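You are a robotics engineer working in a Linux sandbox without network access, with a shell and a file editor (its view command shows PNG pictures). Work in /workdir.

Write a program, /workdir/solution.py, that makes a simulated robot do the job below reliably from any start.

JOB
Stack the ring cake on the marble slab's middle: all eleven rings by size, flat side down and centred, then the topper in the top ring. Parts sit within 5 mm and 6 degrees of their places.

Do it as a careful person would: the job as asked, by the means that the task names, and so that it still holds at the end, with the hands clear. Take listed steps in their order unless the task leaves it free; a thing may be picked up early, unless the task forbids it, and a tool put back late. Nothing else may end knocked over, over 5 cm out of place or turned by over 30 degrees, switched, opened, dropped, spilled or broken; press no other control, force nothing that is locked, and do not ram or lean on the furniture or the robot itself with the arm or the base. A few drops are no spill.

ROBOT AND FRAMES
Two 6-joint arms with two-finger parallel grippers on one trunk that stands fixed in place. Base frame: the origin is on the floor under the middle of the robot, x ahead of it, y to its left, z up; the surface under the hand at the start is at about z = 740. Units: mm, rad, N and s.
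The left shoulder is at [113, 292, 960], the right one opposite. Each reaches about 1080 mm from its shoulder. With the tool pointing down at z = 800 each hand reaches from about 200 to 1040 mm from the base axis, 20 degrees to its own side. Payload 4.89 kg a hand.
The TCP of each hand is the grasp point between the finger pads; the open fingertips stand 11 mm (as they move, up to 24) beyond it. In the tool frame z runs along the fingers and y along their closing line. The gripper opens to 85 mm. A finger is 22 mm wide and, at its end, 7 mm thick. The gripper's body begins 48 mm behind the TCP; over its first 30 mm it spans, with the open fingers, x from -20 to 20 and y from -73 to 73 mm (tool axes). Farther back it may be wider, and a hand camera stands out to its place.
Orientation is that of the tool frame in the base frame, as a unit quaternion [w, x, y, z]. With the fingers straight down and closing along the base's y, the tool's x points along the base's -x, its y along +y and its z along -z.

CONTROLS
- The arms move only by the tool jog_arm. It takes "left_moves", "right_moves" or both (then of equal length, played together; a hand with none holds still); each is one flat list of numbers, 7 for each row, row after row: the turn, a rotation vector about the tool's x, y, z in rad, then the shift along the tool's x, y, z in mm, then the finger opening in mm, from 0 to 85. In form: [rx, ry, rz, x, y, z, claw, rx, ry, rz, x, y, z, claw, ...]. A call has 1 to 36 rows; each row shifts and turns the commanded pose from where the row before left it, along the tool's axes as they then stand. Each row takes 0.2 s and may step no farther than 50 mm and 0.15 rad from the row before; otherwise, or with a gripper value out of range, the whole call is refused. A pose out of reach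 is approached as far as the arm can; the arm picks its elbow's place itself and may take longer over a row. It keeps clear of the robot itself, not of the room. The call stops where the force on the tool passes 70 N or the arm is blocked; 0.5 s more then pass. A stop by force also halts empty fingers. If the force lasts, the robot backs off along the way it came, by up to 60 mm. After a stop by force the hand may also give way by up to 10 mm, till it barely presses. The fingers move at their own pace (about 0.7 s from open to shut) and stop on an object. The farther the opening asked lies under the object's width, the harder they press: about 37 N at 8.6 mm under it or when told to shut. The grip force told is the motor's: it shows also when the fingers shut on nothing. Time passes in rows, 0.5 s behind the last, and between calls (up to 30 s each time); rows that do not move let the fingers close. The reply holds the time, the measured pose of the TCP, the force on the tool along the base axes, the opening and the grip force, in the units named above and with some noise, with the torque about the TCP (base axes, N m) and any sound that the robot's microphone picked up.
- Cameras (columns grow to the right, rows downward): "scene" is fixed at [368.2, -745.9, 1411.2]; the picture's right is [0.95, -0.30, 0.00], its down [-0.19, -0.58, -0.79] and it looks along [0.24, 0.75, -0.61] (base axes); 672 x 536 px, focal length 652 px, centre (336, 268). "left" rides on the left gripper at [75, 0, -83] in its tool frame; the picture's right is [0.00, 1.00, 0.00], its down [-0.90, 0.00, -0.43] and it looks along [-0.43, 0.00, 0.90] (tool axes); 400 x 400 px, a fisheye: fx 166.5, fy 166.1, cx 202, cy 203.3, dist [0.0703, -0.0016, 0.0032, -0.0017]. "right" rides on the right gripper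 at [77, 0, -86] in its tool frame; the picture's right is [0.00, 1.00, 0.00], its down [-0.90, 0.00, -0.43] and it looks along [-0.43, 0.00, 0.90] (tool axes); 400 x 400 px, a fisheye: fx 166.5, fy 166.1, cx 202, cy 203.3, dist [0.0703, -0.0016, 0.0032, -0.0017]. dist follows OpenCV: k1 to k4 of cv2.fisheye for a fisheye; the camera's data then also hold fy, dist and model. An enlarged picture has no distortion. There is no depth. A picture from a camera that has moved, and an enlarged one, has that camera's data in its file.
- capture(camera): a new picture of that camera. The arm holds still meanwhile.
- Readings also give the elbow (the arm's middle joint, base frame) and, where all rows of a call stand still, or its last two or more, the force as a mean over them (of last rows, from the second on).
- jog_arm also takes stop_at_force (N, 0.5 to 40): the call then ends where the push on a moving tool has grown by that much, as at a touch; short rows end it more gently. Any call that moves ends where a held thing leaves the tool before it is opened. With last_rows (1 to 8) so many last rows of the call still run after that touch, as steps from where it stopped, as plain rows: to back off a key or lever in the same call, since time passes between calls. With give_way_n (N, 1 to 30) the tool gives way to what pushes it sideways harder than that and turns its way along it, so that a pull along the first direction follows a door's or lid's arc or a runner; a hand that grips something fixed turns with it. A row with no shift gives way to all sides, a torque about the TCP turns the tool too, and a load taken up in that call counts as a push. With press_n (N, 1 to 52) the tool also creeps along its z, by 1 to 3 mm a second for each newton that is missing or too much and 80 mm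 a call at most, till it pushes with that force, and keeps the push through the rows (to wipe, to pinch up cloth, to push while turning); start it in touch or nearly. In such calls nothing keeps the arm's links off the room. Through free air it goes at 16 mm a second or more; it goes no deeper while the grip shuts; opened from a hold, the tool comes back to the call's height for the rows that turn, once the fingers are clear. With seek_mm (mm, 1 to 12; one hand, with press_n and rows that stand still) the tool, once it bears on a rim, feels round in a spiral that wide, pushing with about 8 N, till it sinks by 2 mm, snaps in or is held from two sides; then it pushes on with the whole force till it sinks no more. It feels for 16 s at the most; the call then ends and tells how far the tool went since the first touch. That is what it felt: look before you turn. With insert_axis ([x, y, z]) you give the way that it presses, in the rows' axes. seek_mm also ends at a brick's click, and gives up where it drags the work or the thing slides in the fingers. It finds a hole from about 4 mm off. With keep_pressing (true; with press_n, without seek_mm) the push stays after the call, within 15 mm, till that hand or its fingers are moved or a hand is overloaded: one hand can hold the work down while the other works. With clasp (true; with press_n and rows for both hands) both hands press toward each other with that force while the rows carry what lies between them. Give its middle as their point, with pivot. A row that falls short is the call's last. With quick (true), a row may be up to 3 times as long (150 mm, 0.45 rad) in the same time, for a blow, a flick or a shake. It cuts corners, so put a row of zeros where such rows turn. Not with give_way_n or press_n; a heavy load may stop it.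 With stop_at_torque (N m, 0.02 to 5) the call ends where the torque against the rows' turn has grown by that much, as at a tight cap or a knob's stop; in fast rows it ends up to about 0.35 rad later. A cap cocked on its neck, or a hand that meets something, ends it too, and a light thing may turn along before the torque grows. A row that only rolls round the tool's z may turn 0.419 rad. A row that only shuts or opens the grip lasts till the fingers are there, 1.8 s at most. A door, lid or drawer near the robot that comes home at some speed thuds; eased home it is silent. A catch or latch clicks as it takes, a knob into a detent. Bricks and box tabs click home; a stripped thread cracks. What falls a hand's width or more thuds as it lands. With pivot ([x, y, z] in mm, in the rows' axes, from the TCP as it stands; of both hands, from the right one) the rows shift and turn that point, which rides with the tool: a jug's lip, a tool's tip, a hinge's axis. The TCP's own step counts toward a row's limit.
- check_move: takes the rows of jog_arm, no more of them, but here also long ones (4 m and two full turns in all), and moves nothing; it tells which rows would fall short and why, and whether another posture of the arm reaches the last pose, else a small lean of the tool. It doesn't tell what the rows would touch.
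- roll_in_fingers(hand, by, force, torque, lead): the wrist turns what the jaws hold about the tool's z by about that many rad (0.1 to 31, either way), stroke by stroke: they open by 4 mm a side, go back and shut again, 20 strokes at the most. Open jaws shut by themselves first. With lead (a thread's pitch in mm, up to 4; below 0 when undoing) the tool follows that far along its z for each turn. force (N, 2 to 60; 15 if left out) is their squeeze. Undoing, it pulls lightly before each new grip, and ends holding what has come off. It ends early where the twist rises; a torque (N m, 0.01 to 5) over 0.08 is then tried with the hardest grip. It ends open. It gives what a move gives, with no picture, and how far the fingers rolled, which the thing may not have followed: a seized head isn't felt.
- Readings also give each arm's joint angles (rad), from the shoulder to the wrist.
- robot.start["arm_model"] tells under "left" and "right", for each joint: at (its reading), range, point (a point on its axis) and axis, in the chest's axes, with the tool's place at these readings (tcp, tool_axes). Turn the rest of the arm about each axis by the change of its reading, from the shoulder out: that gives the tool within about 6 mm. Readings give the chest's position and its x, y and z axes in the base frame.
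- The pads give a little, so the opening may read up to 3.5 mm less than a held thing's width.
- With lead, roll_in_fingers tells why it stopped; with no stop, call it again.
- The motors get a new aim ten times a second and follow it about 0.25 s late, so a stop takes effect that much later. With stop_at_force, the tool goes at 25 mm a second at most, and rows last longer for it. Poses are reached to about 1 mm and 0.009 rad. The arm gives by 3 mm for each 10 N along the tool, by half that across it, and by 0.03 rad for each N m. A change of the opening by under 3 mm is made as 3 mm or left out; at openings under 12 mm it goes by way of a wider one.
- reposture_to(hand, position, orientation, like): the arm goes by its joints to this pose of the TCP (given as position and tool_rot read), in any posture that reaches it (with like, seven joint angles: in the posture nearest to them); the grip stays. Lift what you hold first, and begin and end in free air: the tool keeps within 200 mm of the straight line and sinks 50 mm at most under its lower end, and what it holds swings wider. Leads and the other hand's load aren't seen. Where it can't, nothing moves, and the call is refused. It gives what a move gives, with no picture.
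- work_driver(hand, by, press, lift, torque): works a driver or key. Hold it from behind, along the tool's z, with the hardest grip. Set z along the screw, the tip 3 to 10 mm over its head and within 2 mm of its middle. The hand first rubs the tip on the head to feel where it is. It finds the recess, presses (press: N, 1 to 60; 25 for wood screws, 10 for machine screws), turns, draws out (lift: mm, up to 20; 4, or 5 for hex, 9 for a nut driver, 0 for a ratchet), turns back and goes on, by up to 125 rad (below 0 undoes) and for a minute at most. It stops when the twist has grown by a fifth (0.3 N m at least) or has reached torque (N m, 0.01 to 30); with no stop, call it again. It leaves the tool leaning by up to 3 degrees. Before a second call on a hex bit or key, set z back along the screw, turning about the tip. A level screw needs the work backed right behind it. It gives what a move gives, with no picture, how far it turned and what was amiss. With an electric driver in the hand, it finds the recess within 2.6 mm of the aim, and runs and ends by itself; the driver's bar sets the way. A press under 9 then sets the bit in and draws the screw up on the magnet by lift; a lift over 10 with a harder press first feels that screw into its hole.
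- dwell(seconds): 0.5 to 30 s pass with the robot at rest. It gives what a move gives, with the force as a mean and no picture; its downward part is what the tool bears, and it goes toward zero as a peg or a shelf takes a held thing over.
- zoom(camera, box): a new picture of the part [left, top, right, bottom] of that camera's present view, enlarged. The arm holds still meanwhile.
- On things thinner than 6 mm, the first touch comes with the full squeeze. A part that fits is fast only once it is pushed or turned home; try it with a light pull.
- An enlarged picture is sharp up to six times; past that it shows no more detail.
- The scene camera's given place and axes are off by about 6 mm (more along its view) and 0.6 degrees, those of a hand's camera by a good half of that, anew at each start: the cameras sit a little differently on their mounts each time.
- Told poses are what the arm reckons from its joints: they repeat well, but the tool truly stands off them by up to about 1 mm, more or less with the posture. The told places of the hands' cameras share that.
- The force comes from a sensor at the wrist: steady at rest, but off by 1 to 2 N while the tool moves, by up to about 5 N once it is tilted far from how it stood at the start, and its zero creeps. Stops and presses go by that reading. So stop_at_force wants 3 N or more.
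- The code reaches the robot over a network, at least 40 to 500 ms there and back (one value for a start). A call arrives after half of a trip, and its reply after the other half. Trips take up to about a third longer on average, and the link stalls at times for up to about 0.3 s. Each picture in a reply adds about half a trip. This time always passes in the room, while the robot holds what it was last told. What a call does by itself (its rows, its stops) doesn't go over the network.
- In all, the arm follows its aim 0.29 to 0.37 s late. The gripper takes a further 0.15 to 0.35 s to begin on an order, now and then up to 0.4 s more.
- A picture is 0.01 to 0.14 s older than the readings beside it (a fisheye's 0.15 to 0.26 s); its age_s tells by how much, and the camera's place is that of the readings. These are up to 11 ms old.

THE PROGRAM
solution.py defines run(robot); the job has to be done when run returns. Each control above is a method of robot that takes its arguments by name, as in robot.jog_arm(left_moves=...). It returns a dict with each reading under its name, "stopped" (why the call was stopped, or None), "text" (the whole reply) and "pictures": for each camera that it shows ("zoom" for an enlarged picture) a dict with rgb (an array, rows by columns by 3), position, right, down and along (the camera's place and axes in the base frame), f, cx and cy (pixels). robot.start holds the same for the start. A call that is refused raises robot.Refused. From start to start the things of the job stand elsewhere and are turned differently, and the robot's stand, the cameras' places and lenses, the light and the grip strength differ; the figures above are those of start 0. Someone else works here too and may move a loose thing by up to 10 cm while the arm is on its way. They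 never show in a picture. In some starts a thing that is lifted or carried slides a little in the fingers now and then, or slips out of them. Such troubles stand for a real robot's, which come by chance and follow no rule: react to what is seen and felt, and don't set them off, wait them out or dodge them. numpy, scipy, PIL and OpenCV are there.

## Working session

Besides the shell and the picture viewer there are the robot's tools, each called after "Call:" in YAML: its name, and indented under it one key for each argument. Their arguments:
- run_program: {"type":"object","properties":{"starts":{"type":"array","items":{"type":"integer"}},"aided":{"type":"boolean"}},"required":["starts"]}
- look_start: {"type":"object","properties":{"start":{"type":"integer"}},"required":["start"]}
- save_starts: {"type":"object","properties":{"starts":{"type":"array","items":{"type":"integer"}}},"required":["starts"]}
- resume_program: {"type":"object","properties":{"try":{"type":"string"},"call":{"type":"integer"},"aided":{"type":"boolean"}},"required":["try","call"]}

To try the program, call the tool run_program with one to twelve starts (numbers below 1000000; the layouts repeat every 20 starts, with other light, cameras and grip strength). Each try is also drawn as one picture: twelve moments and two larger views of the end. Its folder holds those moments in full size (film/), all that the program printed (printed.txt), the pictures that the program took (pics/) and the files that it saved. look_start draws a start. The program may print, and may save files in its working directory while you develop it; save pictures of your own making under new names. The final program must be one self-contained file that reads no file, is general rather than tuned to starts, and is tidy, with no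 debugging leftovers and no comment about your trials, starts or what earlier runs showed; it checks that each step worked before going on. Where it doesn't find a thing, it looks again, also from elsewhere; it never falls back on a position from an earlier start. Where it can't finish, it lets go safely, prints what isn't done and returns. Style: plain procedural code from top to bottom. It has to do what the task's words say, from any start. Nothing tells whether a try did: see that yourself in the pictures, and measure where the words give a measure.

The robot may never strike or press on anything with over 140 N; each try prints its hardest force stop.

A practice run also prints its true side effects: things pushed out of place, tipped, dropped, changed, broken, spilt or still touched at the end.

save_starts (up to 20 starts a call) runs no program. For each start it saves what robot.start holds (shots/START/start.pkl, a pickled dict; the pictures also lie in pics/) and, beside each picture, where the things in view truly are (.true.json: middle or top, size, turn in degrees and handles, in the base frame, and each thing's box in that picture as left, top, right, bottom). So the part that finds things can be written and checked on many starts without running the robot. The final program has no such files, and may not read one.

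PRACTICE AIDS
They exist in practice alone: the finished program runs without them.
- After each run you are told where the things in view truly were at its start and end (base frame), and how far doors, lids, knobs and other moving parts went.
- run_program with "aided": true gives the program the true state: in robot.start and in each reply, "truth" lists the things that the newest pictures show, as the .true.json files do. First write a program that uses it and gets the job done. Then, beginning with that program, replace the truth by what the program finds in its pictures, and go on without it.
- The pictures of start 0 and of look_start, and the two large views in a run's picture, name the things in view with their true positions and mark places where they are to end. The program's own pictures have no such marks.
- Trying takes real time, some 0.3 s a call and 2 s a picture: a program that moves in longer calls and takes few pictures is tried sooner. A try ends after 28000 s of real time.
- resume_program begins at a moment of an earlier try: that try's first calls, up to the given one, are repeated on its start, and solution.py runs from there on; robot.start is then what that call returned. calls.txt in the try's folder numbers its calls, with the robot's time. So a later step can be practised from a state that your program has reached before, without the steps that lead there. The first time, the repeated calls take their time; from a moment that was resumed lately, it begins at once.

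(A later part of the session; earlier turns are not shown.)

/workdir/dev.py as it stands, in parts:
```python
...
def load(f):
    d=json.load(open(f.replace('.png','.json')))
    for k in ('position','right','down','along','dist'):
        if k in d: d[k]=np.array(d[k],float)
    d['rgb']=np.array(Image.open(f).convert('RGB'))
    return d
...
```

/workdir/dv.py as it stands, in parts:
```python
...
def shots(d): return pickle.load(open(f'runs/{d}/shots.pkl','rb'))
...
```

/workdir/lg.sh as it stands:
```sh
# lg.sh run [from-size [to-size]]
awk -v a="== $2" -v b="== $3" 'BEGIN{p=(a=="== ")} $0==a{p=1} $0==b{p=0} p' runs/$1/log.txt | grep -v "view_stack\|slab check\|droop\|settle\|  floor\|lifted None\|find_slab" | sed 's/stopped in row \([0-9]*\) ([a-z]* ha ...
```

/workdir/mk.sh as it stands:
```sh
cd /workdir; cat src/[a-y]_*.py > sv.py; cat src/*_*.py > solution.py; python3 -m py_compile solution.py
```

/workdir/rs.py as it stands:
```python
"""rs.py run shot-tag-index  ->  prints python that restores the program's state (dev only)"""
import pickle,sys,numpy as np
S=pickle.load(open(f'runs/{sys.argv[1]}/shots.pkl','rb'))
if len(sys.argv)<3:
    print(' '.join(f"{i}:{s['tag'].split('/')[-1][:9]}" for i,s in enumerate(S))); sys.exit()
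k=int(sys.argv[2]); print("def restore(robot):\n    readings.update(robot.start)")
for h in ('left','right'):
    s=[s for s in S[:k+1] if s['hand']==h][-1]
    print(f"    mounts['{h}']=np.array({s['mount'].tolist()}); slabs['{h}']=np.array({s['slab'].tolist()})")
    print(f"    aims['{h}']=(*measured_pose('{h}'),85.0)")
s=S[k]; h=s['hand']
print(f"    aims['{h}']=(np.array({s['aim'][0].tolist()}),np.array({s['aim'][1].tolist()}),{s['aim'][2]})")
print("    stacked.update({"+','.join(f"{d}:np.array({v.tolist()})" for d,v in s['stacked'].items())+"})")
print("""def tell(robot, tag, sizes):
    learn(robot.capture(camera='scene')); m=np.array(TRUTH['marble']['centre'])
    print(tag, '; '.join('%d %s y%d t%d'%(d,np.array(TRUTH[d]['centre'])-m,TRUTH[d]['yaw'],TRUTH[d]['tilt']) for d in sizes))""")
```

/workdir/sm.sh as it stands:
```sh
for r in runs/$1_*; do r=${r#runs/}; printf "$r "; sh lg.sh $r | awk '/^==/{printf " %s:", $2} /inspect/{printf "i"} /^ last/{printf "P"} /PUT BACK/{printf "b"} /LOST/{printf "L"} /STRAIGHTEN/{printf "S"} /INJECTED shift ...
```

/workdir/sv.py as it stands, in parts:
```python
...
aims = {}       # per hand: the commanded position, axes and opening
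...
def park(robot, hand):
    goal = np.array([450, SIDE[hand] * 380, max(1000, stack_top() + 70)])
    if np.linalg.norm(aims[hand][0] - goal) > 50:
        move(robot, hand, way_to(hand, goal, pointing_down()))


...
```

Call:
run_program:
  starts: [200,201,202,203,204,205,206,207,208,209]

```text
start 200: the program ran to its end; ended at 850 s after 408 calls; force stops 0; side effects: none; picture: runs/087_start200/film.png
truly, at the start (base frame, mm): marble cake slab middle [552.0, 62.0, 749.0], turned -91.0 degrees; cake ring middle [680.0, 433.0, 752.0], turned 94.0 degrees; cake ring middle [698.0, -271.0, 752.0], turned 130.0 degrees; cake ring middle [565.0, 295.0, 752.0], turned 174.0 degrees; cake ring middle [568.0, -131.0, 752.0], turned -150.0 degrees; cake ring middle [714.0, -121.0, 752.0], turned -110.0 degrees; cake ring middle [714.0, 284.0, 752.0], turned -66.0 degrees; cake ring middle [563.0, -305.0, 752.0], turned -30.0 degrees; cake ring middle [532.0, 453.0, 752.0], turned 14.0 degrees; cake ring middle [680.0, 433.0, 752.0], turned 54.0 degrees; cake ring middle [698.0, -271.0, 752.0], turned 90.0 degrees; cake ring middle [565.0, 295.0, 752.0], turned 134.0 degrees; chocolate topper middle [513.0, -221.0, 765.0], turned 90.0 degrees; grey baking sheet middle [626.0, 369.0, 744.0], turned -86.0 degrees; black baking sheet middle [638.0, -205.0, 744.0], turned -90.0 degrees
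truly, at the end (base frame, mm): marble cake slab middle [552.0, 62.0, 749.0], turned -91.0 degrees; cake ring middle [554.0, 62.0, 766.0], turned 94.0 degrees; cake ring middle [551.0, 62.0, 782.0], turned 129.0 degrees; cake ring middle [552.0, 62.0, 798.0], turned 174.0 degrees; cake ring middle [553.0, 61.0, 814.0], turned -149.0 degrees; cake ring middle [552.0, 61.0, 830.0], turned -110.0 degrees; cake ring middle [552.0, 64.0, 846.0], turned -67.0 degrees; cake ring middle [552.0, 62.0, 862.0], turned -26.0 degrees; cake ring middle [552.0, 63.0, 878.0], turned 14.0 degrees; cake ring middle [553.0, 63.0, 894.0], turned 54.0 degrees; cake ring middle [553.0, 62.0, 910.0], turned 87.0 degrees; cake ring middle [553.0, 63.0, 926.0], turned 144.0 degrees; chocolate topper middle [553.0, 63.0, 943.0], turned 91.0 degrees; grey baking sheet middle [626.0, 369.0, 744.0], turned -86.0 degrees; black baking sheet middle [638.0, -205.0, 744.0], turned -90.0 degrees; yellow prep bowl middle [546.0, -663.0, 764.0], turned 90.0 degrees
The cake is stacked.

start 201: the program ran to its end; ended at 771 s after 408 calls; force stops 0; side effects: none; picture: runs/087_start201/film.png
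truly, at the start (base frame, mm): marble cake slab middle [626.0, 20.0, 749.0], turned -87.0 degrees; cake ring middle [746.0, 375.0, 752.0], turned 90.0 degrees; cake ring middle [748.0, -321.0, 752.0], turned 130.0 degrees; cake ring middle [622.0, 245.0, 752.0], turned 170.0 degrees; cake ring middle [618.0, -181.0, 752.0], turned -150.0 degrees; cake ring middle [764.0, -171.0, 752.0], turned -110.0 degrees; cake ring middle [770.0, 225.0, 752.0], turned -70.0 degrees; cake ring middle [613.0, -355.0, 752.0], turned -30.0 degrees; cake ring middle [600.0, 405.0, 752.0], turned 10.0 degrees; cake ring middle [746.0, 375.0, 752.0], turned 50.0 degrees; cake ring middle [748.0, -321.0, 752.0], turned 90.0 degrees; cake ring middle [622.0, 245.0, 752.0], turned 130.0 degrees; chocolate topper middle [563.0, -271.0, 765.0], turned 90.0 degrees; black baking sheet middle [688.0, -255.0, 744.0], turned -90.0 degrees; grey baking sheet middle [688.0, 315.0, 744.0], turned -90.0 degrees
truly, at the end (base frame, mm): marble cake slab middle [626.0, 20.0, 749.0], turned -87.0 degrees; cake ring middle [627.0, 20.0, 766.0], turned 90.0 degrees; cake ring middle [627.0, 21.0, 782.0], turned 130.0 degrees; cake ring middle [627.0, 20.0, 798.0], turned 169.0 degrees; cake ring middle [626.0, 21.0, 814.0], turned -149.0 degrees; cake ring middle [627.0, 20.0, 830.0], turned -111.0 degrees; cake ring middle [626.0, 19.0, 846.0], turned -69.0 degrees; cake ring middle [627.0, 20.0, 862.0], turned -30.0 degrees; cake ring middle [625.0, 19.0, 878.0], turned 10.0 degrees; cake ring middle [626.0, 20.0, 894.0], turned 49.0 degrees; cake ring middle [627.0, 21.0, 910.0], turned 89.0 degrees; cake ring middle [626.0, 19.0, 926.0], turned 129.0 degrees; chocolate topper middle [627.0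, 19.0, 943.0], turned 92.0 degrees; grey baking sheet middle [688.0, 315.0, 744.0], turned -90.0 degrees; black baking sheet middle [688.0, -255.0, 744.0], turned -90.0 degrees
The cake is stacked.

start 202: the program ran to its end; ended at 874 s after 435 calls; force stops 0; side effects: none; picture: runs/087_start202/film.png
truly, at the start (base frame, mm): marble cake slab middle [599.0, -29.0, 749.0], turned -95.0 degrees; cake ring middle [742.0, 319.0, 752.0], turned 90.0 degrees; cake ring middle [748.0, -371.0, 752.0], turned 130.0 degrees; cake ring middle [619.0, 188.0, 752.0], turned 170.0 degrees; cake ring middle [618.0, -231.0, 752.0], turned -150.0 degrees; cake ring middle [764.0, -221.0, 752.0], turned -110.0 degrees; cake ring middle [767.0, 169.0, 752.0], turned -70.0 degrees; cake ring middle [613.0, -405.0, 752.0], turned -30.0 degrees; cake ring middle [597.0, 366.0, 752.0], turned -110.0 degrees; cake ring middle [742.0, 319.0, 752.0], turned 50.0 degrees; cake ring middle [748.0, -371.0, 752.0], turned 90.0 degrees; cake ring middle [619.0, 188.0, 752.0], turned 130.0 degrees; chocolate topper middle [563.0, -321.0, 765.0], turned 90.0 degrees; grey baking sheet middle [684.0, 258.0, 744.0], turned -90.0 degrees; black baking sheet middle [688.0, -305.0, 744.0], turned -90.0 degrees; ring cake leaflet middle [969.0, -27.0, 873.0], turned -89.0 degrees
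truly, at the end (base frame, mm): marble cake slab middle [599.0, -29.0, 749.0], turned -95.0 degrees; cake ring middle [600.0, -30.0, 766.0], turned 90.0 degrees; cake ring middle [599.0, -28.0, 782.0], turned 129.0 degrees; cake ring middle [599.0, -29.0, 798.0], turned 170.0 degrees; cake ring middle [599.0, -28.0, 814.0], turned -150.0 degrees; cake ring middle [598.0, -29.0, 830.0], turned -110.0 degrees; cake ring middle [600.0, -28.0, 846.0], turned -69.0 degrees; cake ring middle [600.0, -29.0, 862.0], turned -33.0 degrees; cake ring middle [601.0, -29.0, 878.0], turned -111.0 degrees; cake ring middle [600.0, -28.0, 894.0], turned 41.0 degrees; cake ring middle [599.0, -29.0, 910.0], turned 129.0 degrees; cake ring middle [599.0, -28.0, 926.0], turned 130.0 degrees; chocolate topper middle [600.0, -28.0, 943.0], turned 87.0 degrees; grey baking sheet middle [684.0, 258.0, 744.0], turned -90.0 degrees; black baking sheet middle [688.0, -305.0, 744.0], turned -90.0 degrees
Not finished: the rings of 150, 60, 50 mm seem to sit off centre.

start 203: the program ran to its end; ended at 725 s after 380 calls; force stops 0; side effects: none; picture: runs/087_start203/film.png
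truly, at the start (base frame, mm): marble cake slab middle [622.0, 24.0, 749.0], turned -86.0 degrees; cake ring middle [735.0, 392.0, 752.0], turned 93.0 degrees; cake ring middle [750.0, -330.0, 752.0], turned 129.0 degrees; cake ring middle [619.0, 256.0, 752.0], turned 173.0 degrees; cake ring middle [624.0, -187.0, 752.0], turned -151.0 degrees; cake ring middle [770.0, -180.0, 752.0], turned -111.0 degrees; cake ring middle [768.0, 244.0, 752.0], turned -67.0 degrees; cake ring middle [614.0, -360.0, 752.0], turned -31.0 degrees; cake ring middle [588.0, 414.0, 752.0], turned 13.0 degrees; cake ring middle [735.0, 392.0, 752.0], turned 53.0 degrees; cake ring middle [750.0, -330.0, 752.0], turned 89.0 degrees; cake ring middle [619.0, 256.0, 752.0], turned 133.0 degrees; chocolate topper middle [566.0, -275.0, 765.0], turned 89.0 degrees; grey baking sheet middle [681.0, 329.0, 744.0], turned -87.0 degrees; black baking sheet middle [692.0, -262.0, 744.0], turned -91.0 degrees
truly, at the end (base frame, mm): marble cake slab middle [622.0, 24.0, 749.0], turned -86.0 degrees; cake ring middle [622.0, 24.0, 766.0], turned 93.0 degrees; cake ring middle [624.0, 24.0, 782.0], turned 129.0 degrees; cake ring middle [622.0, 24.0, 798.0], turned 173.0 degrees; cake ring middle [624.0, 24.0, 814.0], turned -151.0 degrees; cake ring middle [624.0, 25.0, 830.0], turned -110.0 degrees; cake ring middle [621.0, 24.0, 846.0], turned -67.0 degrees; cake ring middle [622.0, 25.0, 862.0], turned -30.0 degrees; cake ring middle [622.0, 23.0, 878.0], turned 13.0 degrees; cake ring middle [623.0, 23.0, 894.0], turned 54.0 degrees; cake ring middle [622.0, 22.0, 910.0], turned 87.0 degrees; cake ring middle [623.0, 23.0, 926.0], turned 133.0 degrees; chocolate topper middle [623.0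, 22.0, 943.0], turned 87.0 degrees; grey baking sheet middle [681.0, 329.0, 744.0], turned -87.0 degrees; black baking sheet middle [692.0, -262.0, 744.0], turned -91.0 degrees
The cake is stacked.

start 204: the program ran to its end; ended at 774 s after 414 calls; force stops 0; side effects: none; picture: runs/087_start204/film.png
truly, at the start (base frame, mm): marble cake slab middle [549.0, 81.0, 749.0], turned -100.0 degrees; cake ring middle [700.0, 439.0, 752.0], turned 90.0 degrees; cake ring middle [698.0, -271.0, 752.0], turned 130.0 degrees; cake ring middle [576.0, 309.0, 752.0], turned 170.0 degrees; cake ring middle [568.0, -131.0, 752.0], turned -150.0 degrees; cake ring middle [714.0, -121.0, 752.0], turned -110.0 degrees; cake ring middle [723.0, 289.0, 752.0], turned -70.0 degrees; cake ring middle [563.0, -305.0, 752.0], turned -30.0 degrees; cake ring middle [552.0, 495.0, 752.0], turned -11.0 degrees; cake ring middle [700.0, 439.0, 752.0], turned 50.0 degrees; cake ring middle [698.0, -271.0, 752.0], turned 90.0 degrees; cake ring middle [576.0, 309.0, 752.0], turned 130.0 degrees; chocolate topper middle [513.0, -221.0, 765.0], turned 90.0 degrees; black baking sheet middle [638.0, -205.0, 744.0], turned -90.0 degrees; grey baking sheet middle [642.0, 379.0, 744.0], turned -90.0 degrees; ring cake leaflet middle [930.0, 80.0, 873.0], turned -89.0 degrees
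truly, at the end (base frame, mm): marble cake slab middle [549.0, 81.0, 749.0], turned -100.0 degrees; cake ring middle [548.0, 83.0, 766.0], turned 91.0 degrees; cake ring middle [549.0, 81.0, 782.0], turned 129.0 degrees; cake ring middle [549.0, 82.0, 798.0], turned 170.0 degrees; cake ring middle [548.0, 80.0, 814.0], turned -151.0 degrees; cake ring middle [549.0, 81.0, 830.0], turned -110.0 degrees; cake ring middle [550.0, 82.0, 846.0], turned -70.0 degrees; cake ring middle [549.0, 80.0, 862.0], turned -31.0 degrees; cake ring middle [550.0, 82.0, 878.0], turned -11.0 degrees; cake ring middle [548.0, 83.0, 894.0], turned 48.0 degrees; cake ring middle [548.0, 80.0, 910.0], turned 90.0 degrees; cake ring middle [548.0, 82.0, 926.0], turned 130.0 degrees; chocolate topper middle [549.0, 82.0, 943.0], turned 90.0 degrees; grey baking sheet middle [642.0, 379.0, 744.0], turned -90.0 degrees
Not finished: the rings of 150 mm seem to sit off centre.

start 205: the program ran to its end; ended at 897 s after 455 calls; force stops 0; side effects: none; picture: runs/087_start205/film.png
truly, at the start (base frame, mm): marble cake slab middle [592.0, -10.0, 749.0], turned -90.0 degrees; cake ring middle [746.0, 325.0, 752.0], turned 90.0 degrees; cake ring middle [743.0, -375.0, 752.0], turned 128.0 degrees; cake ring middle [622.0, 195.0, 752.0], turned 170.0 degrees; cake ring middle [619.0, -230.0, 752.0], turned -152.0 degrees; cake ring middle [765.0, -226.0, 752.0], turned -112.0 degrees; cake ring middle [770.0, 175.0, 752.0], turned -70.0 degrees; cake ring middle [607.0, -404.0, 752.0], turned -32.0 degrees; cake ring middle [600.0, 355.0, 752.0], turned 10.0 degrees; cake ring middle [746.0, 325.0, 752.0], turned 50.0 degrees; cake ring middle [743.0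, -375.0, 752.0], turned 88.0 degrees; cake ring middle [622.0, 195.0, 752.0], turned 130.0 degrees; chocolate topper middle [560.0, -318.0, 765.0], turned 88.0 degrees; grey baking sheet middle [688.0, 265.0, 744.0], turned -90.0 degrees; black baking sheet middle [686.0, -307.0, 744.0], turned -92.0 degrees
truly, at the end (base frame, mm): marble cake slab middle [592.0, -10.0, 749.0], turned -90.0 degrees; cake ring middle [592.0, -9.0, 766.0], turned 91.0 degrees; cake ring middle [592.0, -9.0, 782.0], turned 127.0 degrees; cake ring middle [591.0, -9.0, 798.0], turned 170.0 degrees; cake ring middle [592.0, -9.0, 814.0], turned -152.0 degrees; cake ring middle [592.0, -8.0, 830.0], turned -111.0 degrees; cake ring middle [590.0, -10.0, 846.0], turned -73.0 degrees; cake ring middle [593.0, -9.0, 862.0], turned -32.0 degrees; cake ring middle [590.0, -9.0, 878.0], turned 10.0 degrees; cake ring middle [591.0, -11.0, 894.0], turned 47.0 degrees; cake ring middle [592.0, -9.0, 910.0], turned 82.0 degrees; cake ring middle [592.0, -10.0, 926.0], turned 129.0 degrees; chocolate topper middle [592.0, -11.0, 943.0], turned 88.0 degrees; grey baking sheet middle [688.0, 265.0, 744.0], turned -90.0 degrees; black baking sheet middle [686.0, -307.0, 744.0], turned -92.0 degrees
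Not finished: the rings of 150, 80, 60, 50 mm seem to sit off centre.

start 206: the program ran to its end; ended at 1150 s after 508 calls; force stops 1, the hardest at 70 N; side effects: none; picture: runs/087_start206/film.png
truly, at the start (base frame, mm): marble cake slab middle [751.0, -24.0, 749.0], turned -80.0 degrees; cake ring middle [845.0, 339.0, 752.0], turned 88.0 degrees; cake ring middle [848.0, -371.0, 752.0], turned 130.0 degrees; cake ring middle [718.0, 213.0, 752.0], turned 168.0 degrees; cake ring middle [718.0, -231.0, 752.0], turned -150.0 degrees; cake ring middle [864.0, -221.0, 752.0], turned -110.0 degrees; cake ring middle [883.0, 178.0, 752.0], turned -24.0 degrees; cake ring middle [713.0, -405.0, 752.0], turned -30.0 degrees; cake ring middle [677.0, 380.0, 752.0], turned -59.0 degrees; cake ring middle [845.0, 339.0, 752.0], turned 48.0 degrees; cake ring middle [848.0, -371.0, 752.0], turned 90.0 degrees; cake ring middle [718.0, 213.0, 752.0], turned 128.0 degrees; chocolate topper middle [663.0, -321.0, 765.0], turned 90.0 degrees; grey baking sheet middle [786.0, 281.0, 744.0], turned -92.0 degrees; black baking sheet middle [788.0, -305.0, 744.0], turned -90.0 degrees
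truly, at the end (base frame, mm): marble cake slab middle [751.0, -24.0, 749.0], turned -80.0 degrees; cake ring middle [751.0, -23.0, 766.0], turned 88.0 degrees; cake ring middle [751.0, -24.0, 782.0], turned 131.0 degrees; cake ring middle [750.0, -23.0, 798.0], turned 169.0 degrees; cake ring middle [752.0, -22.0, 814.0], turned -128.0 degrees; cake ring middle [752.0, -24.0, 830.0], turned -108.0 degrees; cake ring middle [751.0, -23.0, 846.0], turned -26.0 degrees; cake ring middle [753.0, -24.0, 862.0], turned -30.0 degrees; cake ring middle [751.0, -23.0, 878.0], turned -59.0 degrees; cake ring middle [752.0, -23.0, 894.0], turned 49.0 degrees; cake ring middle [752.0, -24.0, 910.0], turned 89.0 degrees; cake ring middle [750.0, -23.0, 926.0], turned 133.0 degrees; chocolate topper middle [750.0, -23.0, 943.0], turned 91.0 degrees; grey baking sheet middle [786.0, 281.0, 744.0], turned -92.0 degrees
The cake is stacked.

start 207: the program ran to its end; ended at 744 s after 382 calls; force stops 0; side effects: none; picture: runs/087_start207/film.png
truly, at the start (base frame, mm): marble cake slab middle [546.0, -78.0, 749.0], turned -83.0 degrees; cake ring middle [695.0, 290.0, 752.0], turned 91.0 degrees; cake ring middle [698.0, -421.0, 752.0], turned 130.0 degrees; cake ring middle [574.0, 157.0, 752.0], turned 171.0 degrees; cake ring middle [568.0, -281.0, 752.0], turned -150.0 degrees; cake ring middle [714.0, -271.0, 752.0], turned -110.0 degrees; cake ring middle [723.0, 140.0, 752.0], turned -69.0 degrees; cake ring middle [563.0, -455.0, 752.0], turned -30.0 degrees; cake ring middle [549.0, 316.0, 752.0], turned 11.0 degrees; cake ring middle [695.0, 290.0, 752.0], turned 51.0 degrees; cake ring middle [698.0, -421.0, 752.0], turned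 90.0 degrees; cake ring middle [574.0, 157.0, 752.0], turned 131.0 degrees; chocolate topper middle [513.0, -371.0, 765.0], turned 90.0 degrees; black baking sheet middle [638.0, -355.0, 744.0], turned -90.0 degrees; grey baking sheet middle [639.0, 228.0, 744.0], turned -89.0 degrees; ring cake leaflet middle [918.0, -148.0, 873.0], turned -91.0 degrees
truly, at the end (base frame, mm): marble cake slab middle [546.0, -78.0, 749.0], turned -83.0 degrees; cake ring middle [547.0, -77.0, 766.0], turned 92.0 degrees; cake ring middle [548.0, -78.0, 782.0], turned 131.0 degrees; cake ring middle [546.0, -78.0, 798.0], turned 172.0 degrees; cake ring middle [547.0, -79.0, 814.0], turned -149.0 degrees; cake ring middle [547.0, -79.0, 830.0], turned -110.0 degrees; cake ring middle [547.0, -78.0, 846.0], turned -69.0 degrees; cake ring middle [546.0, -79.0, 862.0], turned -30.0 degrees; cake ring middle [547.0, -78.0, 878.0], turned 11.0 degrees; cake ring middle [546.0, -78.0, 894.0], turned -129.0 degrees; cake ring middle [547.0, -79.0, 910.0], turned 91.0 degrees; cake ring middle [547.0, -78.0, 926.0], turned 131.0 degrees; chocolate topper middle [547.0, -78.0, 943.0], turned 89.0 degrees; black baking sheet middle [638.0, -355.0, 744.0], turned -90.0 degrees; grey baking sheet middle [639.0, 228.0, 744.0], turned -89.0 degrees
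The cake is stacked.

start 208: the program ran to its end; ended at 735 s after 381 calls; force stops 0; side effects: none; picture: runs/087_start208/film.png
truly, at the start (base frame, mm): marble cake slab middle [583.0, -69.0, 749.0], turned 172.0 degrees; cake ring middle [739.0, 286.0, 752.0], turned 94.0 degrees; cake ring middle [747.0, -428.0, 752.0], turned 128.0 degrees; cake ring middle [625.0, 148.0, 752.0], turned 174.0 degrees; cake ring middle [621.0, -284.0, 752.0], turned -152.0 degrees; cake ring middle [767.0, -279.0, 752.0], turned -112.0 degrees; cake ring middle [774.0, 139.0, 752.0], turned -66.0 degrees; cake ring middle [611.0, -458.0, 752.0], turned -32.0 degrees; cake ring middle [581.0, 298.0, 752.0], turned 156.0 degrees; cake ring middle [739.0, 286.0, 752.0], turned 54.0 degrees; cake ring middle [747.0, -428.0, 752.0], turned 88.0 degrees; cake ring middle [625.0, 148.0, 752.0], turned 134.0 degrees; chocolate topper middle [563.0, -373.0, 765.0], turned 88.0 degrees; grey baking sheet middle [686.0, 222.0, 744.0], turned -86.0 degrees; black baking sheet middle [689.0, -360.0, 744.0], turned -92.0 degrees; ring cake leaflet middle [975.0, -75.0, 873.0], turned -89.0 degrees
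truly, at the end (base frame, mm): marble cake slab middle [583.0, -69.0, 749.0], turned 172.0 degrees; cake ring middle [582.0, -69.0, 766.0], turned 95.0 degrees; cake ring middle [584.0, -70.0, 782.0], turned 127.0 degrees; cake ring middle [582.0, -69.0, 798.0], turned 175.0 degrees; cake ring middle [584.0, -70.0, 814.0], turned -152.0 degrees; cake ring middle [584.0, -70.0, 830.0], turned -111.0 degrees; cake ring middle [584.0, -70.0, 846.0], turned -65.0 degrees; cake ring middle [584.0, -71.0, 862.0], turned -31.0 degrees; cake ring middle [584.0, -69.0, 878.0], turned 156.0 degrees; cake ring middle [582.0, -68.0, 894.0], turned 53.0 degrees; cake ring middle [584.0, -69.0, 910.0], turned 88.0 degrees; cake ring middle [584.0, -70.0, 926.0], turned 136.0 degrees; chocolate topper middle [584.0, -71.0, 943.0], turned 88.0 degrees; black baking sheet middle [689.0, -360.0, 744.0], turned -92.0 degrees; grey baking sheet middle [686.0, 222.0, 744.0], turned -86.0 degrees
The cake is stacked.

start 209: the program ran to its end; ended at 984 s after 451 calls; force stops 0; side effects: none; picture: runs/087_start209/film.png
truly, at the start (base frame, mm): marble cake slab middle [635.0, -14.0, 749.0], turned -93.0 degrees; cake ring middle [746.0, 325.0, 752.0], turned 90.0 degrees; cake ring middle [730.0, -383.0, 752.0], turned 124.0 degrees; cake ring middle [622.0, 195.0, 752.0], turned 170.0 degrees; cake ring middle [615.0, -230.0, 752.0], turned -156.0 degrees; cake ring middle [762.0, -236.0, 752.0], turned -116.0 degrees; cake ring middle [770.0, 175.0, 752.0], turned -70.0 degrees; cake ring middle [592.0, -402.0, 752.0], turned -36.0 degrees; cake ring middle [600.0, 355.0, 752.0], turned 10.0 degrees; cake ring middle [746.0, 325.0, 752.0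], turned 50.0 degrees; cake ring middle [730.0, -383.0, 752.0], turned 84.0 degrees; cake ring middle [622.0, 195.0, 752.0], turned 130.0 degrees; chocolate topper middle [551.0, -313.0, 765.0], turned 84.0 degrees; black baking sheet middle [677.0, -311.0, 744.0], turned -96.0 degrees; grey baking sheet middle [688.0, 265.0, 744.0], turned -90.0 degrees
truly, at the end (base frame, mm): marble cake slab middle [635.0, -14.0, 749.0], turned -93.0 degrees; cake ring middle [635.0, -13.0, 766.0], turned 91.0 degrees; cake ring middle [636.0, -12.0, 782.0], turned 124.0 degrees; cake ring middle [633.0, -13.0, 798.0], turned 171.0 degrees; cake ring middle [635.0, -12.0, 814.0], turned -156.0 degrees; cake ring middle [636.0, -13.0, 830.0], turned -117.0 degrees; cake ring middle [636.0, -15.0, 846.0], turned -71.0 degrees; cake ring middle [635.0, -13.0, 862.0], turned -38.0 degrees; cake ring middle [634.0, -14.0, 878.0], turned 10.0 degrees; cake ring middle [635.0, -13.0, 894.0], turned 49.0 degrees; cake ring middle [634.0, -12.0, 910.0], turned 80.0 degrees; cake ring middle [635.0, -14.0, 926.0], turned 131.0 degrees; chocolate topper middle [636.0, -14.0, 943.0], turned 85.0 degrees; black baking sheet middle [677.0, -311.0, 744.0], turned -96.0 degrees; grey baking sheet middle [688.0, 265.0, 744.0], turned -90.0 degrees
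Not finished: the rings of 150, 130, 80, 60, 50 mm seem to sit off centre.
```

```bash
cd /workdir && sh sm.sh 087; for s in 200 201 202 203 204 205 206 207 208 209; do grep sound runs/087_start$s/log.txt | tail -1; done; grep -n "MOVE FAILED" runs/087_*/log.txt | cut -c1-400; grep -h squeeze runs/087_*/log.txt | tr -d '\n' | sed 's/  squeeze/;/g'
```

```text
087_start200  150:. 140:iPofsnfs 130:. 120:. 110:. 100:. 90:. 80:. 70:. 60:. 50:iPofsnfs 36:iPos
087_start201  150:iPofsnfs 140:. 130:. 120:iPb. 110:. 100:. 90:. 80:. 70:. 60:. 50:. 36:iPos
087_start202  150:. 140:. 130:. 120:. 110:. 100:. 90:. 80:. 70:. 60:iPofsSnfsnfs 50:iPl. 36:iPos!!!
087_start203  150:. 140:. 130:. 120:. 110:. 100:. 90:. 80:. 70:. 60:. 50:. 36:iPos!
087_start204  150:. 140:. 130:. 120:iPb. 110:. 100:. 90:. 80:iPb. 70:. 60:. 50:. 36:iPos!!
087_start205  150:. 140:. 130:. 120:. 110:. 100:iiPiPb. 90:. 80:. 70:iPofs. 60:. 50:. 36:iPos!!!
087_start206 ! 150:. 140:. 130:. 120:iPo!fsnfs 110:iPb. 100:!iPofs!. 90:iPiPb. 80:. 70:. 60:. 50:iPliPl. 36:iPos
087_start207  150:. 140:. 130:. 120:. 110:. 100:. 90:. 80:. 70:. 60:. 50:. 36:iPos
087_start208  150:. 140:. 130:. 120:. 110:. 100:. 90:. 80:. 70:. 60:. 50:. 36:iPos
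087_start209  150:iPobfs. 140:. 130:. 120:. 110:. 100:. 90:iP. 80:iPb. 70:. 60:. 50:. 36:iPos!!
  sound 150:2,0/37 140:-1,-1/80 130:0,0/73 120:1,-1/82 110:0,-1/87 100:0,1/89 90:0,0/92 80:0,0/99 70:0,1/95 60:1,0/93 50:1,-1/89
  sound 150:1,-1/36 140:2,1/69 130:1,0/76 120:1,0/72 110:1,0/69 100:0,-2/74 90:0,0/78 80:-1,-1/80 70:-1,0/82 60:1,1/83 50:-1,-1/81
  sound 150:10,-15/47 140:-2,0/54 130:-1,0/60 120:0,0/63 110:-1,0/68 100:0,0/72 90:-1,-1/78 80:1,-1/77 70:0,0/74 60:-17,22/71 50:-19,24/49
  sound 150:-1,0/50 140:1,1/80 130:3,0/72 120:1,1/87 110:1,1/85 100:-1,-1/84 90:0,1/95 80:-1,-1/97 70:1,-1/101 60:-1,-2/100 50:0,-2/88
  sound 150:9,-8/50 140:0,0/91 130:0,2/81 120:-1,-1/94 110:0,1/86 100:1,2/98 90:0,0/101 80:1,1/104 70:0,3/100 60:-1,0/97 50:-1,2/100
  sound 150:10,-14/38 140:0,1/45 130:-1,1/51 120:0,2/52 110:0,2/56 100:-1,-1/59 90:1,1/64 80:-13,21/59 70:-1,-1/53 60:-17,23/55 50:-21,24/29
  sound 150:0,0/36 140:-1,-1/67 130:-2,0/83 120:0,1/80 110:0,-1/92 100:-1,0/89 90:1,0/83 80:-1,0/92 70:0,0/96 60:0,-1/92 50:-2,0/81
  sound 150:2,-1/40 140:2,-1/81 130:0,0/75 120:0,-1/77 110:1,-2/88 100:1,0/83 90:0,-1/98 80:1,0/97 70:-1,0/92 60:1,-2/96 50:0,-1/98
  sound 150:-1,0/40 140:1,-1/78 130:-1,0/80 120:1,-1/85 110:2,-1/89 100:1,-1/91 90:1,-2/91 80:1,-1/87 70:-1,0/96 60:1,0/94 50:1,-2/93
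  sound 150:12,-14/35 140:0,2/38 130:12,-15/43 120:-2,1/46 110:-2,1/53 100:-1,-1/52 90:-1,1/57 80:-18,21/58 70:-2,1/53 60:-21,24/56 50:-24,24/29
runs/087_start202/log.txt:201:  MOVE FAILED in look_at the pose was not reached [ 512.1  218.  1033.8] clock: 866.1 left_position: [512.1, 218.0, 1033.8] left_tool_rot: [0.142, 0.001, 0.983, -0.119] left_ft_force: [-1.0, 0.5, 0.9] left_moment: [-0.02, -0.09, 0.02] left_gripper_width: 85.3 left_finger_force: 0.0 left_joint angles: [0.028, -0.164, 0.0, 2.126, 2.258, 1.342, 0.061] left_elbow: [-10.0,
runs/087_start202/log.txt:202:  MOVE FAILED in look_at the pose was not reached [ 513.7  209.8 1034.6] clock: 867.6 left_position: [513.7, 209.8, 1034.6] left_tool_rot: [0.149, 0.005, 0.981, -0.124] left_ft_force: [-2.0, 7.3, 1.4] left_moment: [-0.72, -0.17, -0.27] left_gripper_width: 85.3 left_finger_force: 0.1 left_joint angles: [0.044, -0.157, 0.0, 2.128, 2.285, 1.339, 0.072] left_elbow: [-7.0,
runs/087_start202/log.txt:204:  MOVE FAILED in park the pose was not reached [ 513.8  209.8 1034.5] clock: 870.5 left_position: [513.8, 209.8, 1034.5] left_tool_rot: [0.149, 0.005, 0.981, -0.124] left_ft_force: [-1.8, 7.2, 1.4] left_moment: [-0.7, -0.16, -0.26] left_gripper_width: 85.3 left_finger_force: 0.1 left_joint angles: [0.045, -0.157, 0.0, 2.128, 2.286, 1.339, 0.072] left_elbow: [-7.0, 416
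runs/087_start203/log.txt:179:  MOVE FAILED in look_at the pose was not reached [ 593.2  110.8 1016.3] clock: 713.0 left_position: [449.1, 378.7, 1003.1] left_tool_rot: [0.001, -0.002, 1.0, 0.0] left_ft_force: [-0.1, 0.4, -0.4] left_mean force: [-0.12, 0.34, -0.52] left_moment: [-0.05, -0.01, -0.01] left_gripper_width: 85.0 left_finger_force: 0.0 left_joint angles: [-0.244, -0.246, 0.0, 2.147, 1.9
runs/087_start204/log.txt:196:  MOVE FAILED in look_at the pose was not reached [ 518.8  166.6 1021.3] clock: 770.2 left_position: [450.6, 380.5, 1002.8] left_tool_rot: [-0.001, -0.001, 1.0, -0.001] left_ft_force: [0.6, 0.6, -0.8] left_moment: [-0.06, 0.1, 0.0] left_gripper_width: 85.2 left_finger_force: 0.1 left_joint angles: [-0.248, -0.241, 0.0, 2.143, 1.901, 1.569, -0.246] left_elbow: [-36.0, 
runs/087_start204/log.txt:198:  MOVE FAILED in park the pose was not reached [ 519.   166.8 1022.3] clock: 773.8 left_position: [450.6, 380.5, 1002.8] left_tool_rot: [-0.001, -0.001, 1.0, -0.001] left_ft_force: [0.8, 1.0, -1.1] left_moment: [-0.11, 0.12, 0.01] left_gripper_width: 85.2 left_finger_force: 0.0 left_joint angles: [-0.248, -0.241, 0.0, 2.143, 1.901, 1.569, -0.246] left_elbow: [-36.0, 3
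runs/087_start205/log.txt:208:  MOVE FAILED in look_at the pose was not reached [ 502.9  239.1 1034.9] clock: 888.8 left_position: [502.9, 239.1, 1034.9] left_tool_rot: [0.133, -0.001, 0.985, -0.109] left_ft_force: [-0.5, 0.1, 0.2] left_moment: [-0.07, -0.05, 0.01] left_gripper_width: 85.1 left_finger_force: 0.1 left_joint angles: [-0.014, -0.201, 0.0, 2.138, 2.206, 1.351, 0.017] left_elbow: [-25.
runs/087_start205/log.txt:209:  MOVE FAILED in look_at the pose was not reached [ 504.2  230.  1034.7] clock: 890.2 left_position: [504.2, 230.0, 1034.7] left_tool_rot: [0.136, 0.003, 0.985, -0.109] left_ft_force: [-0.5, 6.9, 0.5] left_moment: [-0.7, -0.04, -0.28] left_gripper_width: 85.1 left_finger_force: 0.1 left_joint angles: [0.01, -0.19, 0.0, 2.135, 2.224, 1.356, 0.033] left_elbow: [-21.1, 4
runs/087_start205/log.txt:211:  MOVE FAILED in park the pose was not reached [ 503.3  231.5 1034.9] clock: 893.1 left_position: [503.3, 231.5, 1034.9] left_tool_rot: [0.135, 0.002, 0.985, -0.107] left_ft_force: [0.0, 5.0, 0.5] left_moment: [-0.47, 0.02, -0.18] left_gripper_width: 85.1 left_finger_force: 0.0 left_joint angles: [0.009, -0.192, 0.0, 2.135, 2.22, 1.36, 0.033] left_elbow: [-21.1, 414.1
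runs/087_start206/log.txt:4:  MOVE FAILED in look_at the pose was not reached [827.6 -15.5 986.8] clock: 42.1 left_position: [827.6, -15.5, 986.8] left_tool_rot: [0.003, -0.026, 1.0, 0.0] left_ft_force: [0.2, 0.4, -0.3] left_moment: [-0.06, 0.02, -0.01] left_gripper_width: 85.3 left_finger_force: 0.0 left_joint angles: [0.365, 1.199, 0.0, 0.079, 1.283, 1.574, 0.417] left_elbow: [427.2, 272.1, 11
runs/087_start206/log.txt:66:  MOVE FAILED in let_go stopped in row 1 (right hand): the force on the tool passed its limit at 70 N (the readings are from after the stop); the commanded pose is now the me [752.3 -23.5 826.3] clock: 321.9 left_position: [449.8, 379.9, 1001.0] left_tool_rot: [-0.001, 0.001, 1.0, 0.003] left_ft_force: [0.1, -0.1, 0.3] left_moment: [0.02, 0.01, 0.02] left_gripper_width
runs/087_start206/log.txt:99:  MOVE FAILED in look_at the pose was not reached [910.  188.  905.9] clock: 484.9 left_position: [910.0, 188.0, 905.9] left_tool_rot: [0.042, -0.382, 0.915, 0.124] left_ft_force: [-0.9, 0.2, 0.5] left_moment: [-0.04, -0.16, -0.04] left_gripper_width: 85.3 left_finger_force: 0.1 left_joint angles: [0.183, 1.279, 0.0, 0.127, 1.34, 1.824, 0.983] left_elbow: [459.0, 339.
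runs/087_start206/log.txt:112:  MOVE FAILED in look_at the pose was not reached [910.2 182.8 907.2] clock: 537.6 left_position: [910.2, 182.8, 907.2] left_tool_rot: [0.043, -0.369, 0.92, 0.125] left_ft_force: [-0.5, 0.4, -0.2] left_moment: [-0.05, -0.1, -0.01] left_gripper_width: 85.3 left_finger_force: 0.0 left_joint angles: [0.19, 1.304, 0.0, 0.075, 1.314, 1.829, 0.962] left_elbow: [461.0, 335.9
runs/087_start209/log.txt:209:  MOVE FAILED in look_at the pose was not reached [ 520.8  241.1 1035.2] clock: 973.5 left_position: [520.8, 241.1, 1035.2] left_tool_rot: [0.126, -0.001, 0.986, -0.107] left_ft_force: [0.3, -0.2, 0.0] left_moment: [0.04, 0.03, -0.01] left_gripper_width: 85.3 left_finger_force: 0.0 left_joint angles: [-0.016, -0.152, 0.0, 2.091, 2.194, 1.356, 0.014] left_elbow: [-4.1,
runs/087_start209/log.txt:210:  MOVE FAILED in look_at the pose was not reached [ 520.9  241.3 1035.2] clock: 975.4 left_position: [520.9, 241.3, 1035.2] left_tool_rot: [0.127, -0.001, 0.986, -0.107] left_ft_force: [0.0, -0.1, 0.4] left_moment: [0.04, 0.02, -0.01] left_gripper_width: 85.3 left_finger_force: 0.0 left_joint angles: [-0.016, -0.152, 0.0, 2.091, 2.196, 1.354, 0.014] left_elbow: [-4.1,
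; 12.40 14.10 5.70; 12.40 14.10 5.20; 12.40 14.10 6.30; 12.40 14.13 6.90; 12.40 14.00 6.70; 12.40 14.00 6.00; 12.40 14.50 7.20; 11.65 13.80 8.20; 12.40 14.50 5.60; 11.95 13.90 5.60; 12.40 14.50 5.70; 12.40 14.00 7.70; 12.40 13.70 7.90; 12.40 13.70 8.00; 12.40 13.90 7.20; 12.40 14.10 8.40; 12.40 13.90 9.20; 12.40 14.50 6.00; 11.65 14.20 6.60; 11.35 13.63 8.80; 12.40 14.40 5.60; 12.10 14.10 6.10; 12.40 14.20 6.60; 12.40 14.53 5.60; 11.60 14.13 6.80; 12.40 14.40 4.40; 12.10 14.40 4.80; 11.80 14.13 5.30; 12.40 14.53 5.20; 12.40 14.10 7.30; 12.40 14.00 6.70; 12.40 14.10 7.50; 12.40 13.60 7.10; 12.40 14.00 6.30; 12.40 14.00 6.70; 12.40 14.50 6.40; 11.65 14.10 7.50; 12.40 14.50 5.70; 11.40 13.90 8.70; 12.40 14.50 6.10; 11.95 14.10 7.00; 12.40 14.50 6.70
```

```bash
cd /workdir && sed -n 54,80p runs/087_start206/log.txt | cut -c1-330; grep -n "limit" runs/087_start206/calls.txt | cut -c1-300; grep -c . runs/087_start206/calls.txt; awk '$0 ~ /^(13[0-9]|14[0-9])/' runs/087_start206/calls.txt | cut -c1-160
```

```text
  seat [-1.6  0.7 -1.6] tilt 0.3 wider 1.0 share 1.00 
  sound 150:-1,0/58 140:-2,-1/82
== 120
  inspect 120 right [ 717.6 -232.3  744.3] tilt 0.3 wider 0.2 share 1.00 
  last spread dir 90  [0.5 0.4 0. ] wider -0.6 share 0.77 
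  floor True 1.52
  lifted None w79.9 F0.2
  held  expected [ 0.   0.  17.1]
  is_held [-0.2 -1.1 -1. ] share 0.73
  over None w79.9 F0.1  
  slab check [-1.1 -0.2  0. ] 0.49
  down None [0. 0. 0.] [-0.1, 0.2, -1.1] w79.9 F0.1
  MOVE FAILED in let_go stopped in row 1 (right hand): the force on the tool passed its limit at 70 N (the readings are from after the stop); the commanded pose is now the me [752.3 -23.5 826.3] clock: 321.9 left_position: [449.8, 379.9, 1001.0] left_tool_rot: [-0.001, 0.001, 1.0, 0.003] left_ft_force: [0.1, -0.1, 0.3] left_mome
  view_stack [ 0.1 -0.1  0. ] 1.00 
  flat [-5.4 -1.5  0. ] wider -0.2 share 1.00 
  seat [-6.9 -2.6  0.7] tilt 0.5 wider -0.5 share 0.98 
  sound 140:-1,-2/85 130:-2,0/84
  nudged None [-0.6, -0.4, -0.5]
  view_stack [-0.2  0.1  0. ] 1.00 
  flat [0.3 1.1 0. ] wider 0.5 share 1.00 
  seat [-0.6  0.3  0.4] tilt 0.5 wider -0.3 share 0.99 
  sound 140:-1,-2/87 130:-2,0/85
== 110
  inspect 110 right [ 863.8 -222.3  744.8] tilt 0.3 wider 0.3 share 1.00 
  last spread dir -75  [1.3 0.4 0. ] wider -0.0 share 0.71 
  floor True 1.57
  lifted None w68.7 F0.1
508
130 293.9 s zoom
131 297.2 s jog_arm
132 297.5 s zoom
133 301.4 s jog_arm
134 301.8 s capture
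135 303.1 s jog_arm
136 306.2 s jog_arm
137 307.8 s jog_arm
138 309.9 s jog_arm
139 312.5 s jog_arm
140 312.8 s capture
141 317.2 s jog_arm
142 317.5 s capture
143 320.4 s jog_arm
144 321.9 s jog_arm
145 326.3 s jog_arm
146 326.6 s zoom
147 331.1 s jog_arm
148 331.4 s zoom
149 334.8 s jog_arm
```

```bash
cd /workdir && grep -l "passed its limit" runs/*/log.txt | tr '\n' ' '; echo; grep -h "passed its limit" runs/0[4-8]*/log.txt | cut -c1-110; echo; ls -d runs/0[4-8]*/ | wc -l; grep -c "^  down" runs/0[4-8]*/log.txt | awk -F: '{s+=$2} END{print s, "let-gos"}'; ls runs/087_start206; ls runs/087_start206/pics | head -3; python3 rs.py 087_start206 | cut -c1-900
```

```text
runs/087_start206/log.txt 
  MOVE FAILED in let_go stopped in row 1 (right hand): the force on the tool passed its limit at 70 N (the rea

111
785 let-gos
calls.txt
film
film.png
log.txt
pics
printed.txt
shots.pkl
solution.py
000_left.json
000_left.png
000_right.json
0:find_slab 1:calibrate 2:calibrate 3:calibrate 4:survey 5:find_slab 6:calibrate 7:calibrate 8:calibrate 9:survey 10:inspect 11:look_asla 12:look_asla 13:last 14:held 15:over 16:view_stac 17:look_asla 18:look_asla 19:inspect 20:look_asla 21:look_asla 22:last 23:held 24:over 25:view_stac 26:look_asla 27:look_asla 28:shifted_r 29:shifted_r 30:inspect 31:look_asla 32:look_asla 33:last 34:held 35:over 36:view_stac 37:look_asla 38:look_asla 39:shifted_r 40:shifted_r 41:inspect 42:look_asla 43:look_asla 44:last 45:held 46:over 47:view_stac 48:look_asla 49:look_asla 50:shifted_r 51:shifted_r 52:view_stac 53:look_asla 54:look_asla 55:shifted_r 56:shifted_r 57:inspect 58:look_asla 59:look_asla 60:last 61:held 62:inspect 63:look_asla 64:look_asla 65:last 66:held 67:over 68:view_stac 69:look_asla 70:look_asla 71:shifted_r 72:shifted_r 73:inspect 74:look_asla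 75:look_asla 76:last 77:held 78:over 79:
```

```bash
cd /workdir && tail -8 runs/087_start204/log.txt | cut -c1-130; tail -5 runs/087_start203/log.txt | cut -c1-130; tail -14 runs/087_start204/calls.txt; python3 - <<'EOF'
import pickle, numpy as np
np.set_printoptions(precision=2,suppress=True)
for r in ('204','203'):
    S=pickle.load(open(f'runs/087_start{r}/shots.pkl','rb'))
    for s in S[-5:]: print(r,s['tag'],s['hand'],s['aim'][0],s['pose'][0],s['pose'][1][:,2])
EOF
grep -h "MOVE FAILED" runs/06[0-9]*/log.txt | cut -c1-90 | awk '{print $4}' | sort | uniq -c
```

```text
  down None [0. 0. 0.] [1.0, 0.3, -0.4] w35.5 F2.8
  view_stack [-0.2 -0.   0. ] 1.00 
  seat [-0.1  0.5  2.4] tilt 0.0 wider 0.2 share 0.83 
  sound 60:0,0/96 50:-1,2/101
  MOVE FAILED in look_at the pose was not reached [ 518.8  166.6 1021.3] clock: 770.2 left_position: [450.6, 380.5, 1002.8] left_t
  sound 150:9,-8/50 140:0,0/91 130:0,2/81 120:-1,-1/94 110:0,1/86 100:1,2/98 90:0,0/101 80:1,1/104 70:0,3/100 60:-1,0/97 50:-1,2/1
  MOVE FAILED in park the pose was not reached [ 519.   166.8 1022.3] clock: 773.8 left_position: [450.6, 380.5, 1002.8] left_tool
clock 773.80 pictures 152
  seat [-1.  -0.3  2.7] tilt 0.0 wider 0.2 share 0.79 
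  MOVE FAILED in look_at the pose was not reached [ 593.2  110.8 1016.3] clock: 713.0 left_position: [449.1, 378.7, 1003.1] left_t
  sound 60:-1,-2/106 50:0,-2/95
  sound 150:-1,0/50 140:1,1/80 130:3,0/72 120:1,1/87 110:1,1/85 100:-1,-1/84 90:0,1/95 80:-1,-1/97 70:1,-1/101 60:-1,-2/100 50:0,-
clock 725.10 pictures 142
401 756.9 s zoom
402 759.5 s jog_arm
403 759.5 s zoom
404 762.5 s jog_arm
405 762.6 s zoom
406 765.5 s jog_arm
407 765.6 s zoom
408 768.8 s jog_arm
409 768.9 s zoom
410 770.2 s jog_arm
411 770.2 s zoom
412 771.2 s jog_arm
413 771.3 s zoom
414 773.8 s jog_arm
204 look_at/look_aslant right [ 540.88  105.82 1092.65] [ 538.3  105.7 1092.2] [ 0.48 -0.14 -0.87]
204 look_at/shifted_rings right [ 521.68   -6.52 1014.04] [ 519.5   -6.2 1013.9] [ 0.52  0.43 -0.73]
204 look_at/shifted_rings right [ 521.68  166.21 1014.04] [ 519.   166.5 1013.8] [ 0.53 -0.43 -0.73]
204 look_at/shifted_rings right [ 518.8  166.6 1021.3] [ 518.8  166.6 1021.3] [ 0.53 -0.43 -0.73]
204 look_at/shifted_rings right [ 521.68  166.21 1022.04] [ 519.   166.8 1022.3] [ 0.53 -0.43 -0.73]
203 look_at/look_aslant right [ 618.77   48.01 1092.65] [ 614.7   47.9 1094.4] [ 0.48 -0.13 -0.87]
203 look_at/shifted_rings right [ 597.86  -61.74 1014.04] [ 594.9  -62.1 1015.4] [ 0.51  0.44 -0.74]
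203 look_at/shifted_rings right [ 593.2  110.8 1016.3] [ 593.2  110.8 1016.3] [ 0.52 -0.43 -0.74]
203 look_at/shifted_rings right [ 597.86  -61.74 1022.04] [ 597.8  -61.8 1022.5] [ 0.52  0.43 -0.74]
203 look_at/shifted_rings right [ 597.86  110.99 1022.04] [ 597.9  111.6 1021.7] [ 0.52 -0.44 -0.73]
     11 look_at
     22 pick
      4 push
```

```bash
cd /workdir && cat > solution.py <<'EOF'
import numpy as np
from scipy.spatial.transform import Rotation
def run(robot):
    r=robot.dwell(seconds=0.5); print({k:r[k] for k in r if 'joint' in k or 'elbow' in k})
    w,x,y,z=r['right_tool_rot']; A=Rotation.from_quat([x,y,z,w]).as_matrix()
    rows=[[0,0,0,*(A.T@[0,0,8.]),85]]+[[0,0,0,*(A.T@[0,-35.,0]),85]]*4
    rows=[float(v) for row in rows for v in row]
    print(robot.check_move(right_moves=rows)['text'])
    r=robot.jog_arm(right_moves=rows); print(r['stopped'], [l for l in r['text'].split('\n') if not l.startswith(('left','chest'))])
    r=robot.jog_arm(right_moves=rows[7:]); print(r['stopped'], r['right_position'])
EOF
```

```text
(no output)
```

Call:
resume_program:
  try: "087_start204"
  call: 409

```text
start 204: the program ran to its end; ended at 773 s after 4 calls; force stops 0; side effects: none; picture: runs/088_start204/film.png
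truly, at the start (base frame, mm): marble cake slab middle [549.0, 81.0, 749.0], turned -100.0 degrees; cake ring middle [700.0, 439.0, 752.0], turned 90.0 degrees; cake ring middle [698.0, -271.0, 752.0], turned 130.0 degrees; cake ring middle [576.0, 309.0, 752.0], turned 170.0 degrees; cake ring middle [568.0, -131.0, 752.0], turned -150.0 degrees; cake ring middle [714.0, -121.0, 752.0], turned -110.0 degrees; cake ring middle [723.0, 289.0, 752.0], turned -70.0 degrees; cake ring middle [563.0, -305.0, 752.0], turned -30.0 degrees; cake ring middle [552.0, 495.0, 752.0], turned -11.0 degrees; cake ring middle [700.0, 439.0, 752.0], turned 50.0 degrees; cake ring middle [698.0, -271.0, 752.0], turned 90.0 degrees; cake ring middle [576.0, 309.0, 752.0], turned 130.0 degrees; chocolate topper middle [513.0, -221.0, 765.0], turned 90.0 degrees; black baking sheet middle [638.0, -205.0, 744.0], turned -90.0 degrees; grey baking sheet middle [642.0, 379.0, 744.0], turned -90.0 degrees; ring cake leaflet middle [930.0, 80.0, 873.0], turned -89.0 degrees
truly, at the end (base frame, mm): marble cake slab middle [549.0, 81.0, 749.0], turned -100.0 degrees; cake ring middle [548.0, 83.0, 766.0], turned 91.0 degrees; cake ring middle [549.0, 81.0, 782.0], turned 129.0 degrees; cake ring middle [549.0, 82.0, 798.0], turned 170.0 degrees; cake ring middle [548.0, 80.0, 814.0], turned -151.0 degrees; cake ring middle [549.0, 81.0, 830.0], turned -110.0 degrees; cake ring middle [550.0, 82.0, 846.0], turned -70.0 degrees; cake ring middle [549.0, 80.0, 862.0], turned -31.0 degrees; cake ring middle [550.0, 82.0, 878.0], turned -11.0 degrees; cake ring middle [548.0, 83.0, 894.0], turned 48.0 degrees; cake ring middle [548.0, 80.0, 910.0], turned 90.0 degrees; cake ring middle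 [548.0, 82.0, 926.0], turned 130.0 degrees; chocolate topper middle [549.0, 82.0, 943.0], turned 90.0 degrees; black baking sheet middle [638.0, -205.0, 744.0], turned -90.0 degrees; grey baking sheet middle [642.0, 379.0, 744.0], turned -90.0 degrees
{'left_joint angles': [-0.248, -0.241, 0.0, 2.143, 1.901, 1.569, -0.246], 'left_elbow': [-36.0, 388.0, 1372.9], 'right_joint angles': [0.948, 0.7, 0.0, 1.098, 1.735, 2.32, 0.97], 'right_elbow': [214.0, -193.9, 1284.9]}
every row is in reach
None ['clock: 771.9', 'right_position: [518.7, 26.1, 1021.3]', 'right_tool_rot: [0.283, -0.002, 0.931, -0.233]', 'right_ft_force: [-0.4, 2.3, 1.6]', 'right_moment: [-0.13, 0.11, -0.14]', 'right_gripper_width: 85.2', 'right_finger_force: 0.0', 'right_joint angles: [0.82, 0.41, 0.0, 1.574, 2.044, 2.32, 0.792]', 'right_elbow: [169.8, -291.0, 1350.1]', "right joints allow a turn about the tool's z of: [2.269, -3.84]"]
None [518.5, -113.7, 1022.7]
```

```bash
cd /workdir && python3 - <<'EOF'
import pickle
st=pickle.load(open('shots/0/start.pkl','rb'))
for j in st['arm_model']['right']['joints'] if isinstance(st['arm_model']['right'],dict) and 'joints' in st['arm_model']['right'] else st['arm_model']['right']: print(j)
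EOF
sh mk.sh; cp sv.py solution.py; python3 rs.py 087_start204 149 | sed '/^def tell/,$d' >> solution.py; cat >> solution.py <<'EOF'
def run(robot):
    restore(robot)
    class R:
        def jog_arm(self, **k):
            print(robot.check_move(**k)['text']); print(np.round(np.reshape(k['right_moves'],(-1,7)),2))
            r=robot.jog_arm(**k); print(r['stopped'], [l for l in r['text'].split('\n') if not l.startswith(('left','chest'))]); return r
    print(aims['right'][0])
    park(R(), 'right')
EOF
```

```text
at
range
point
axis
slides
tcp
tool_axes
```

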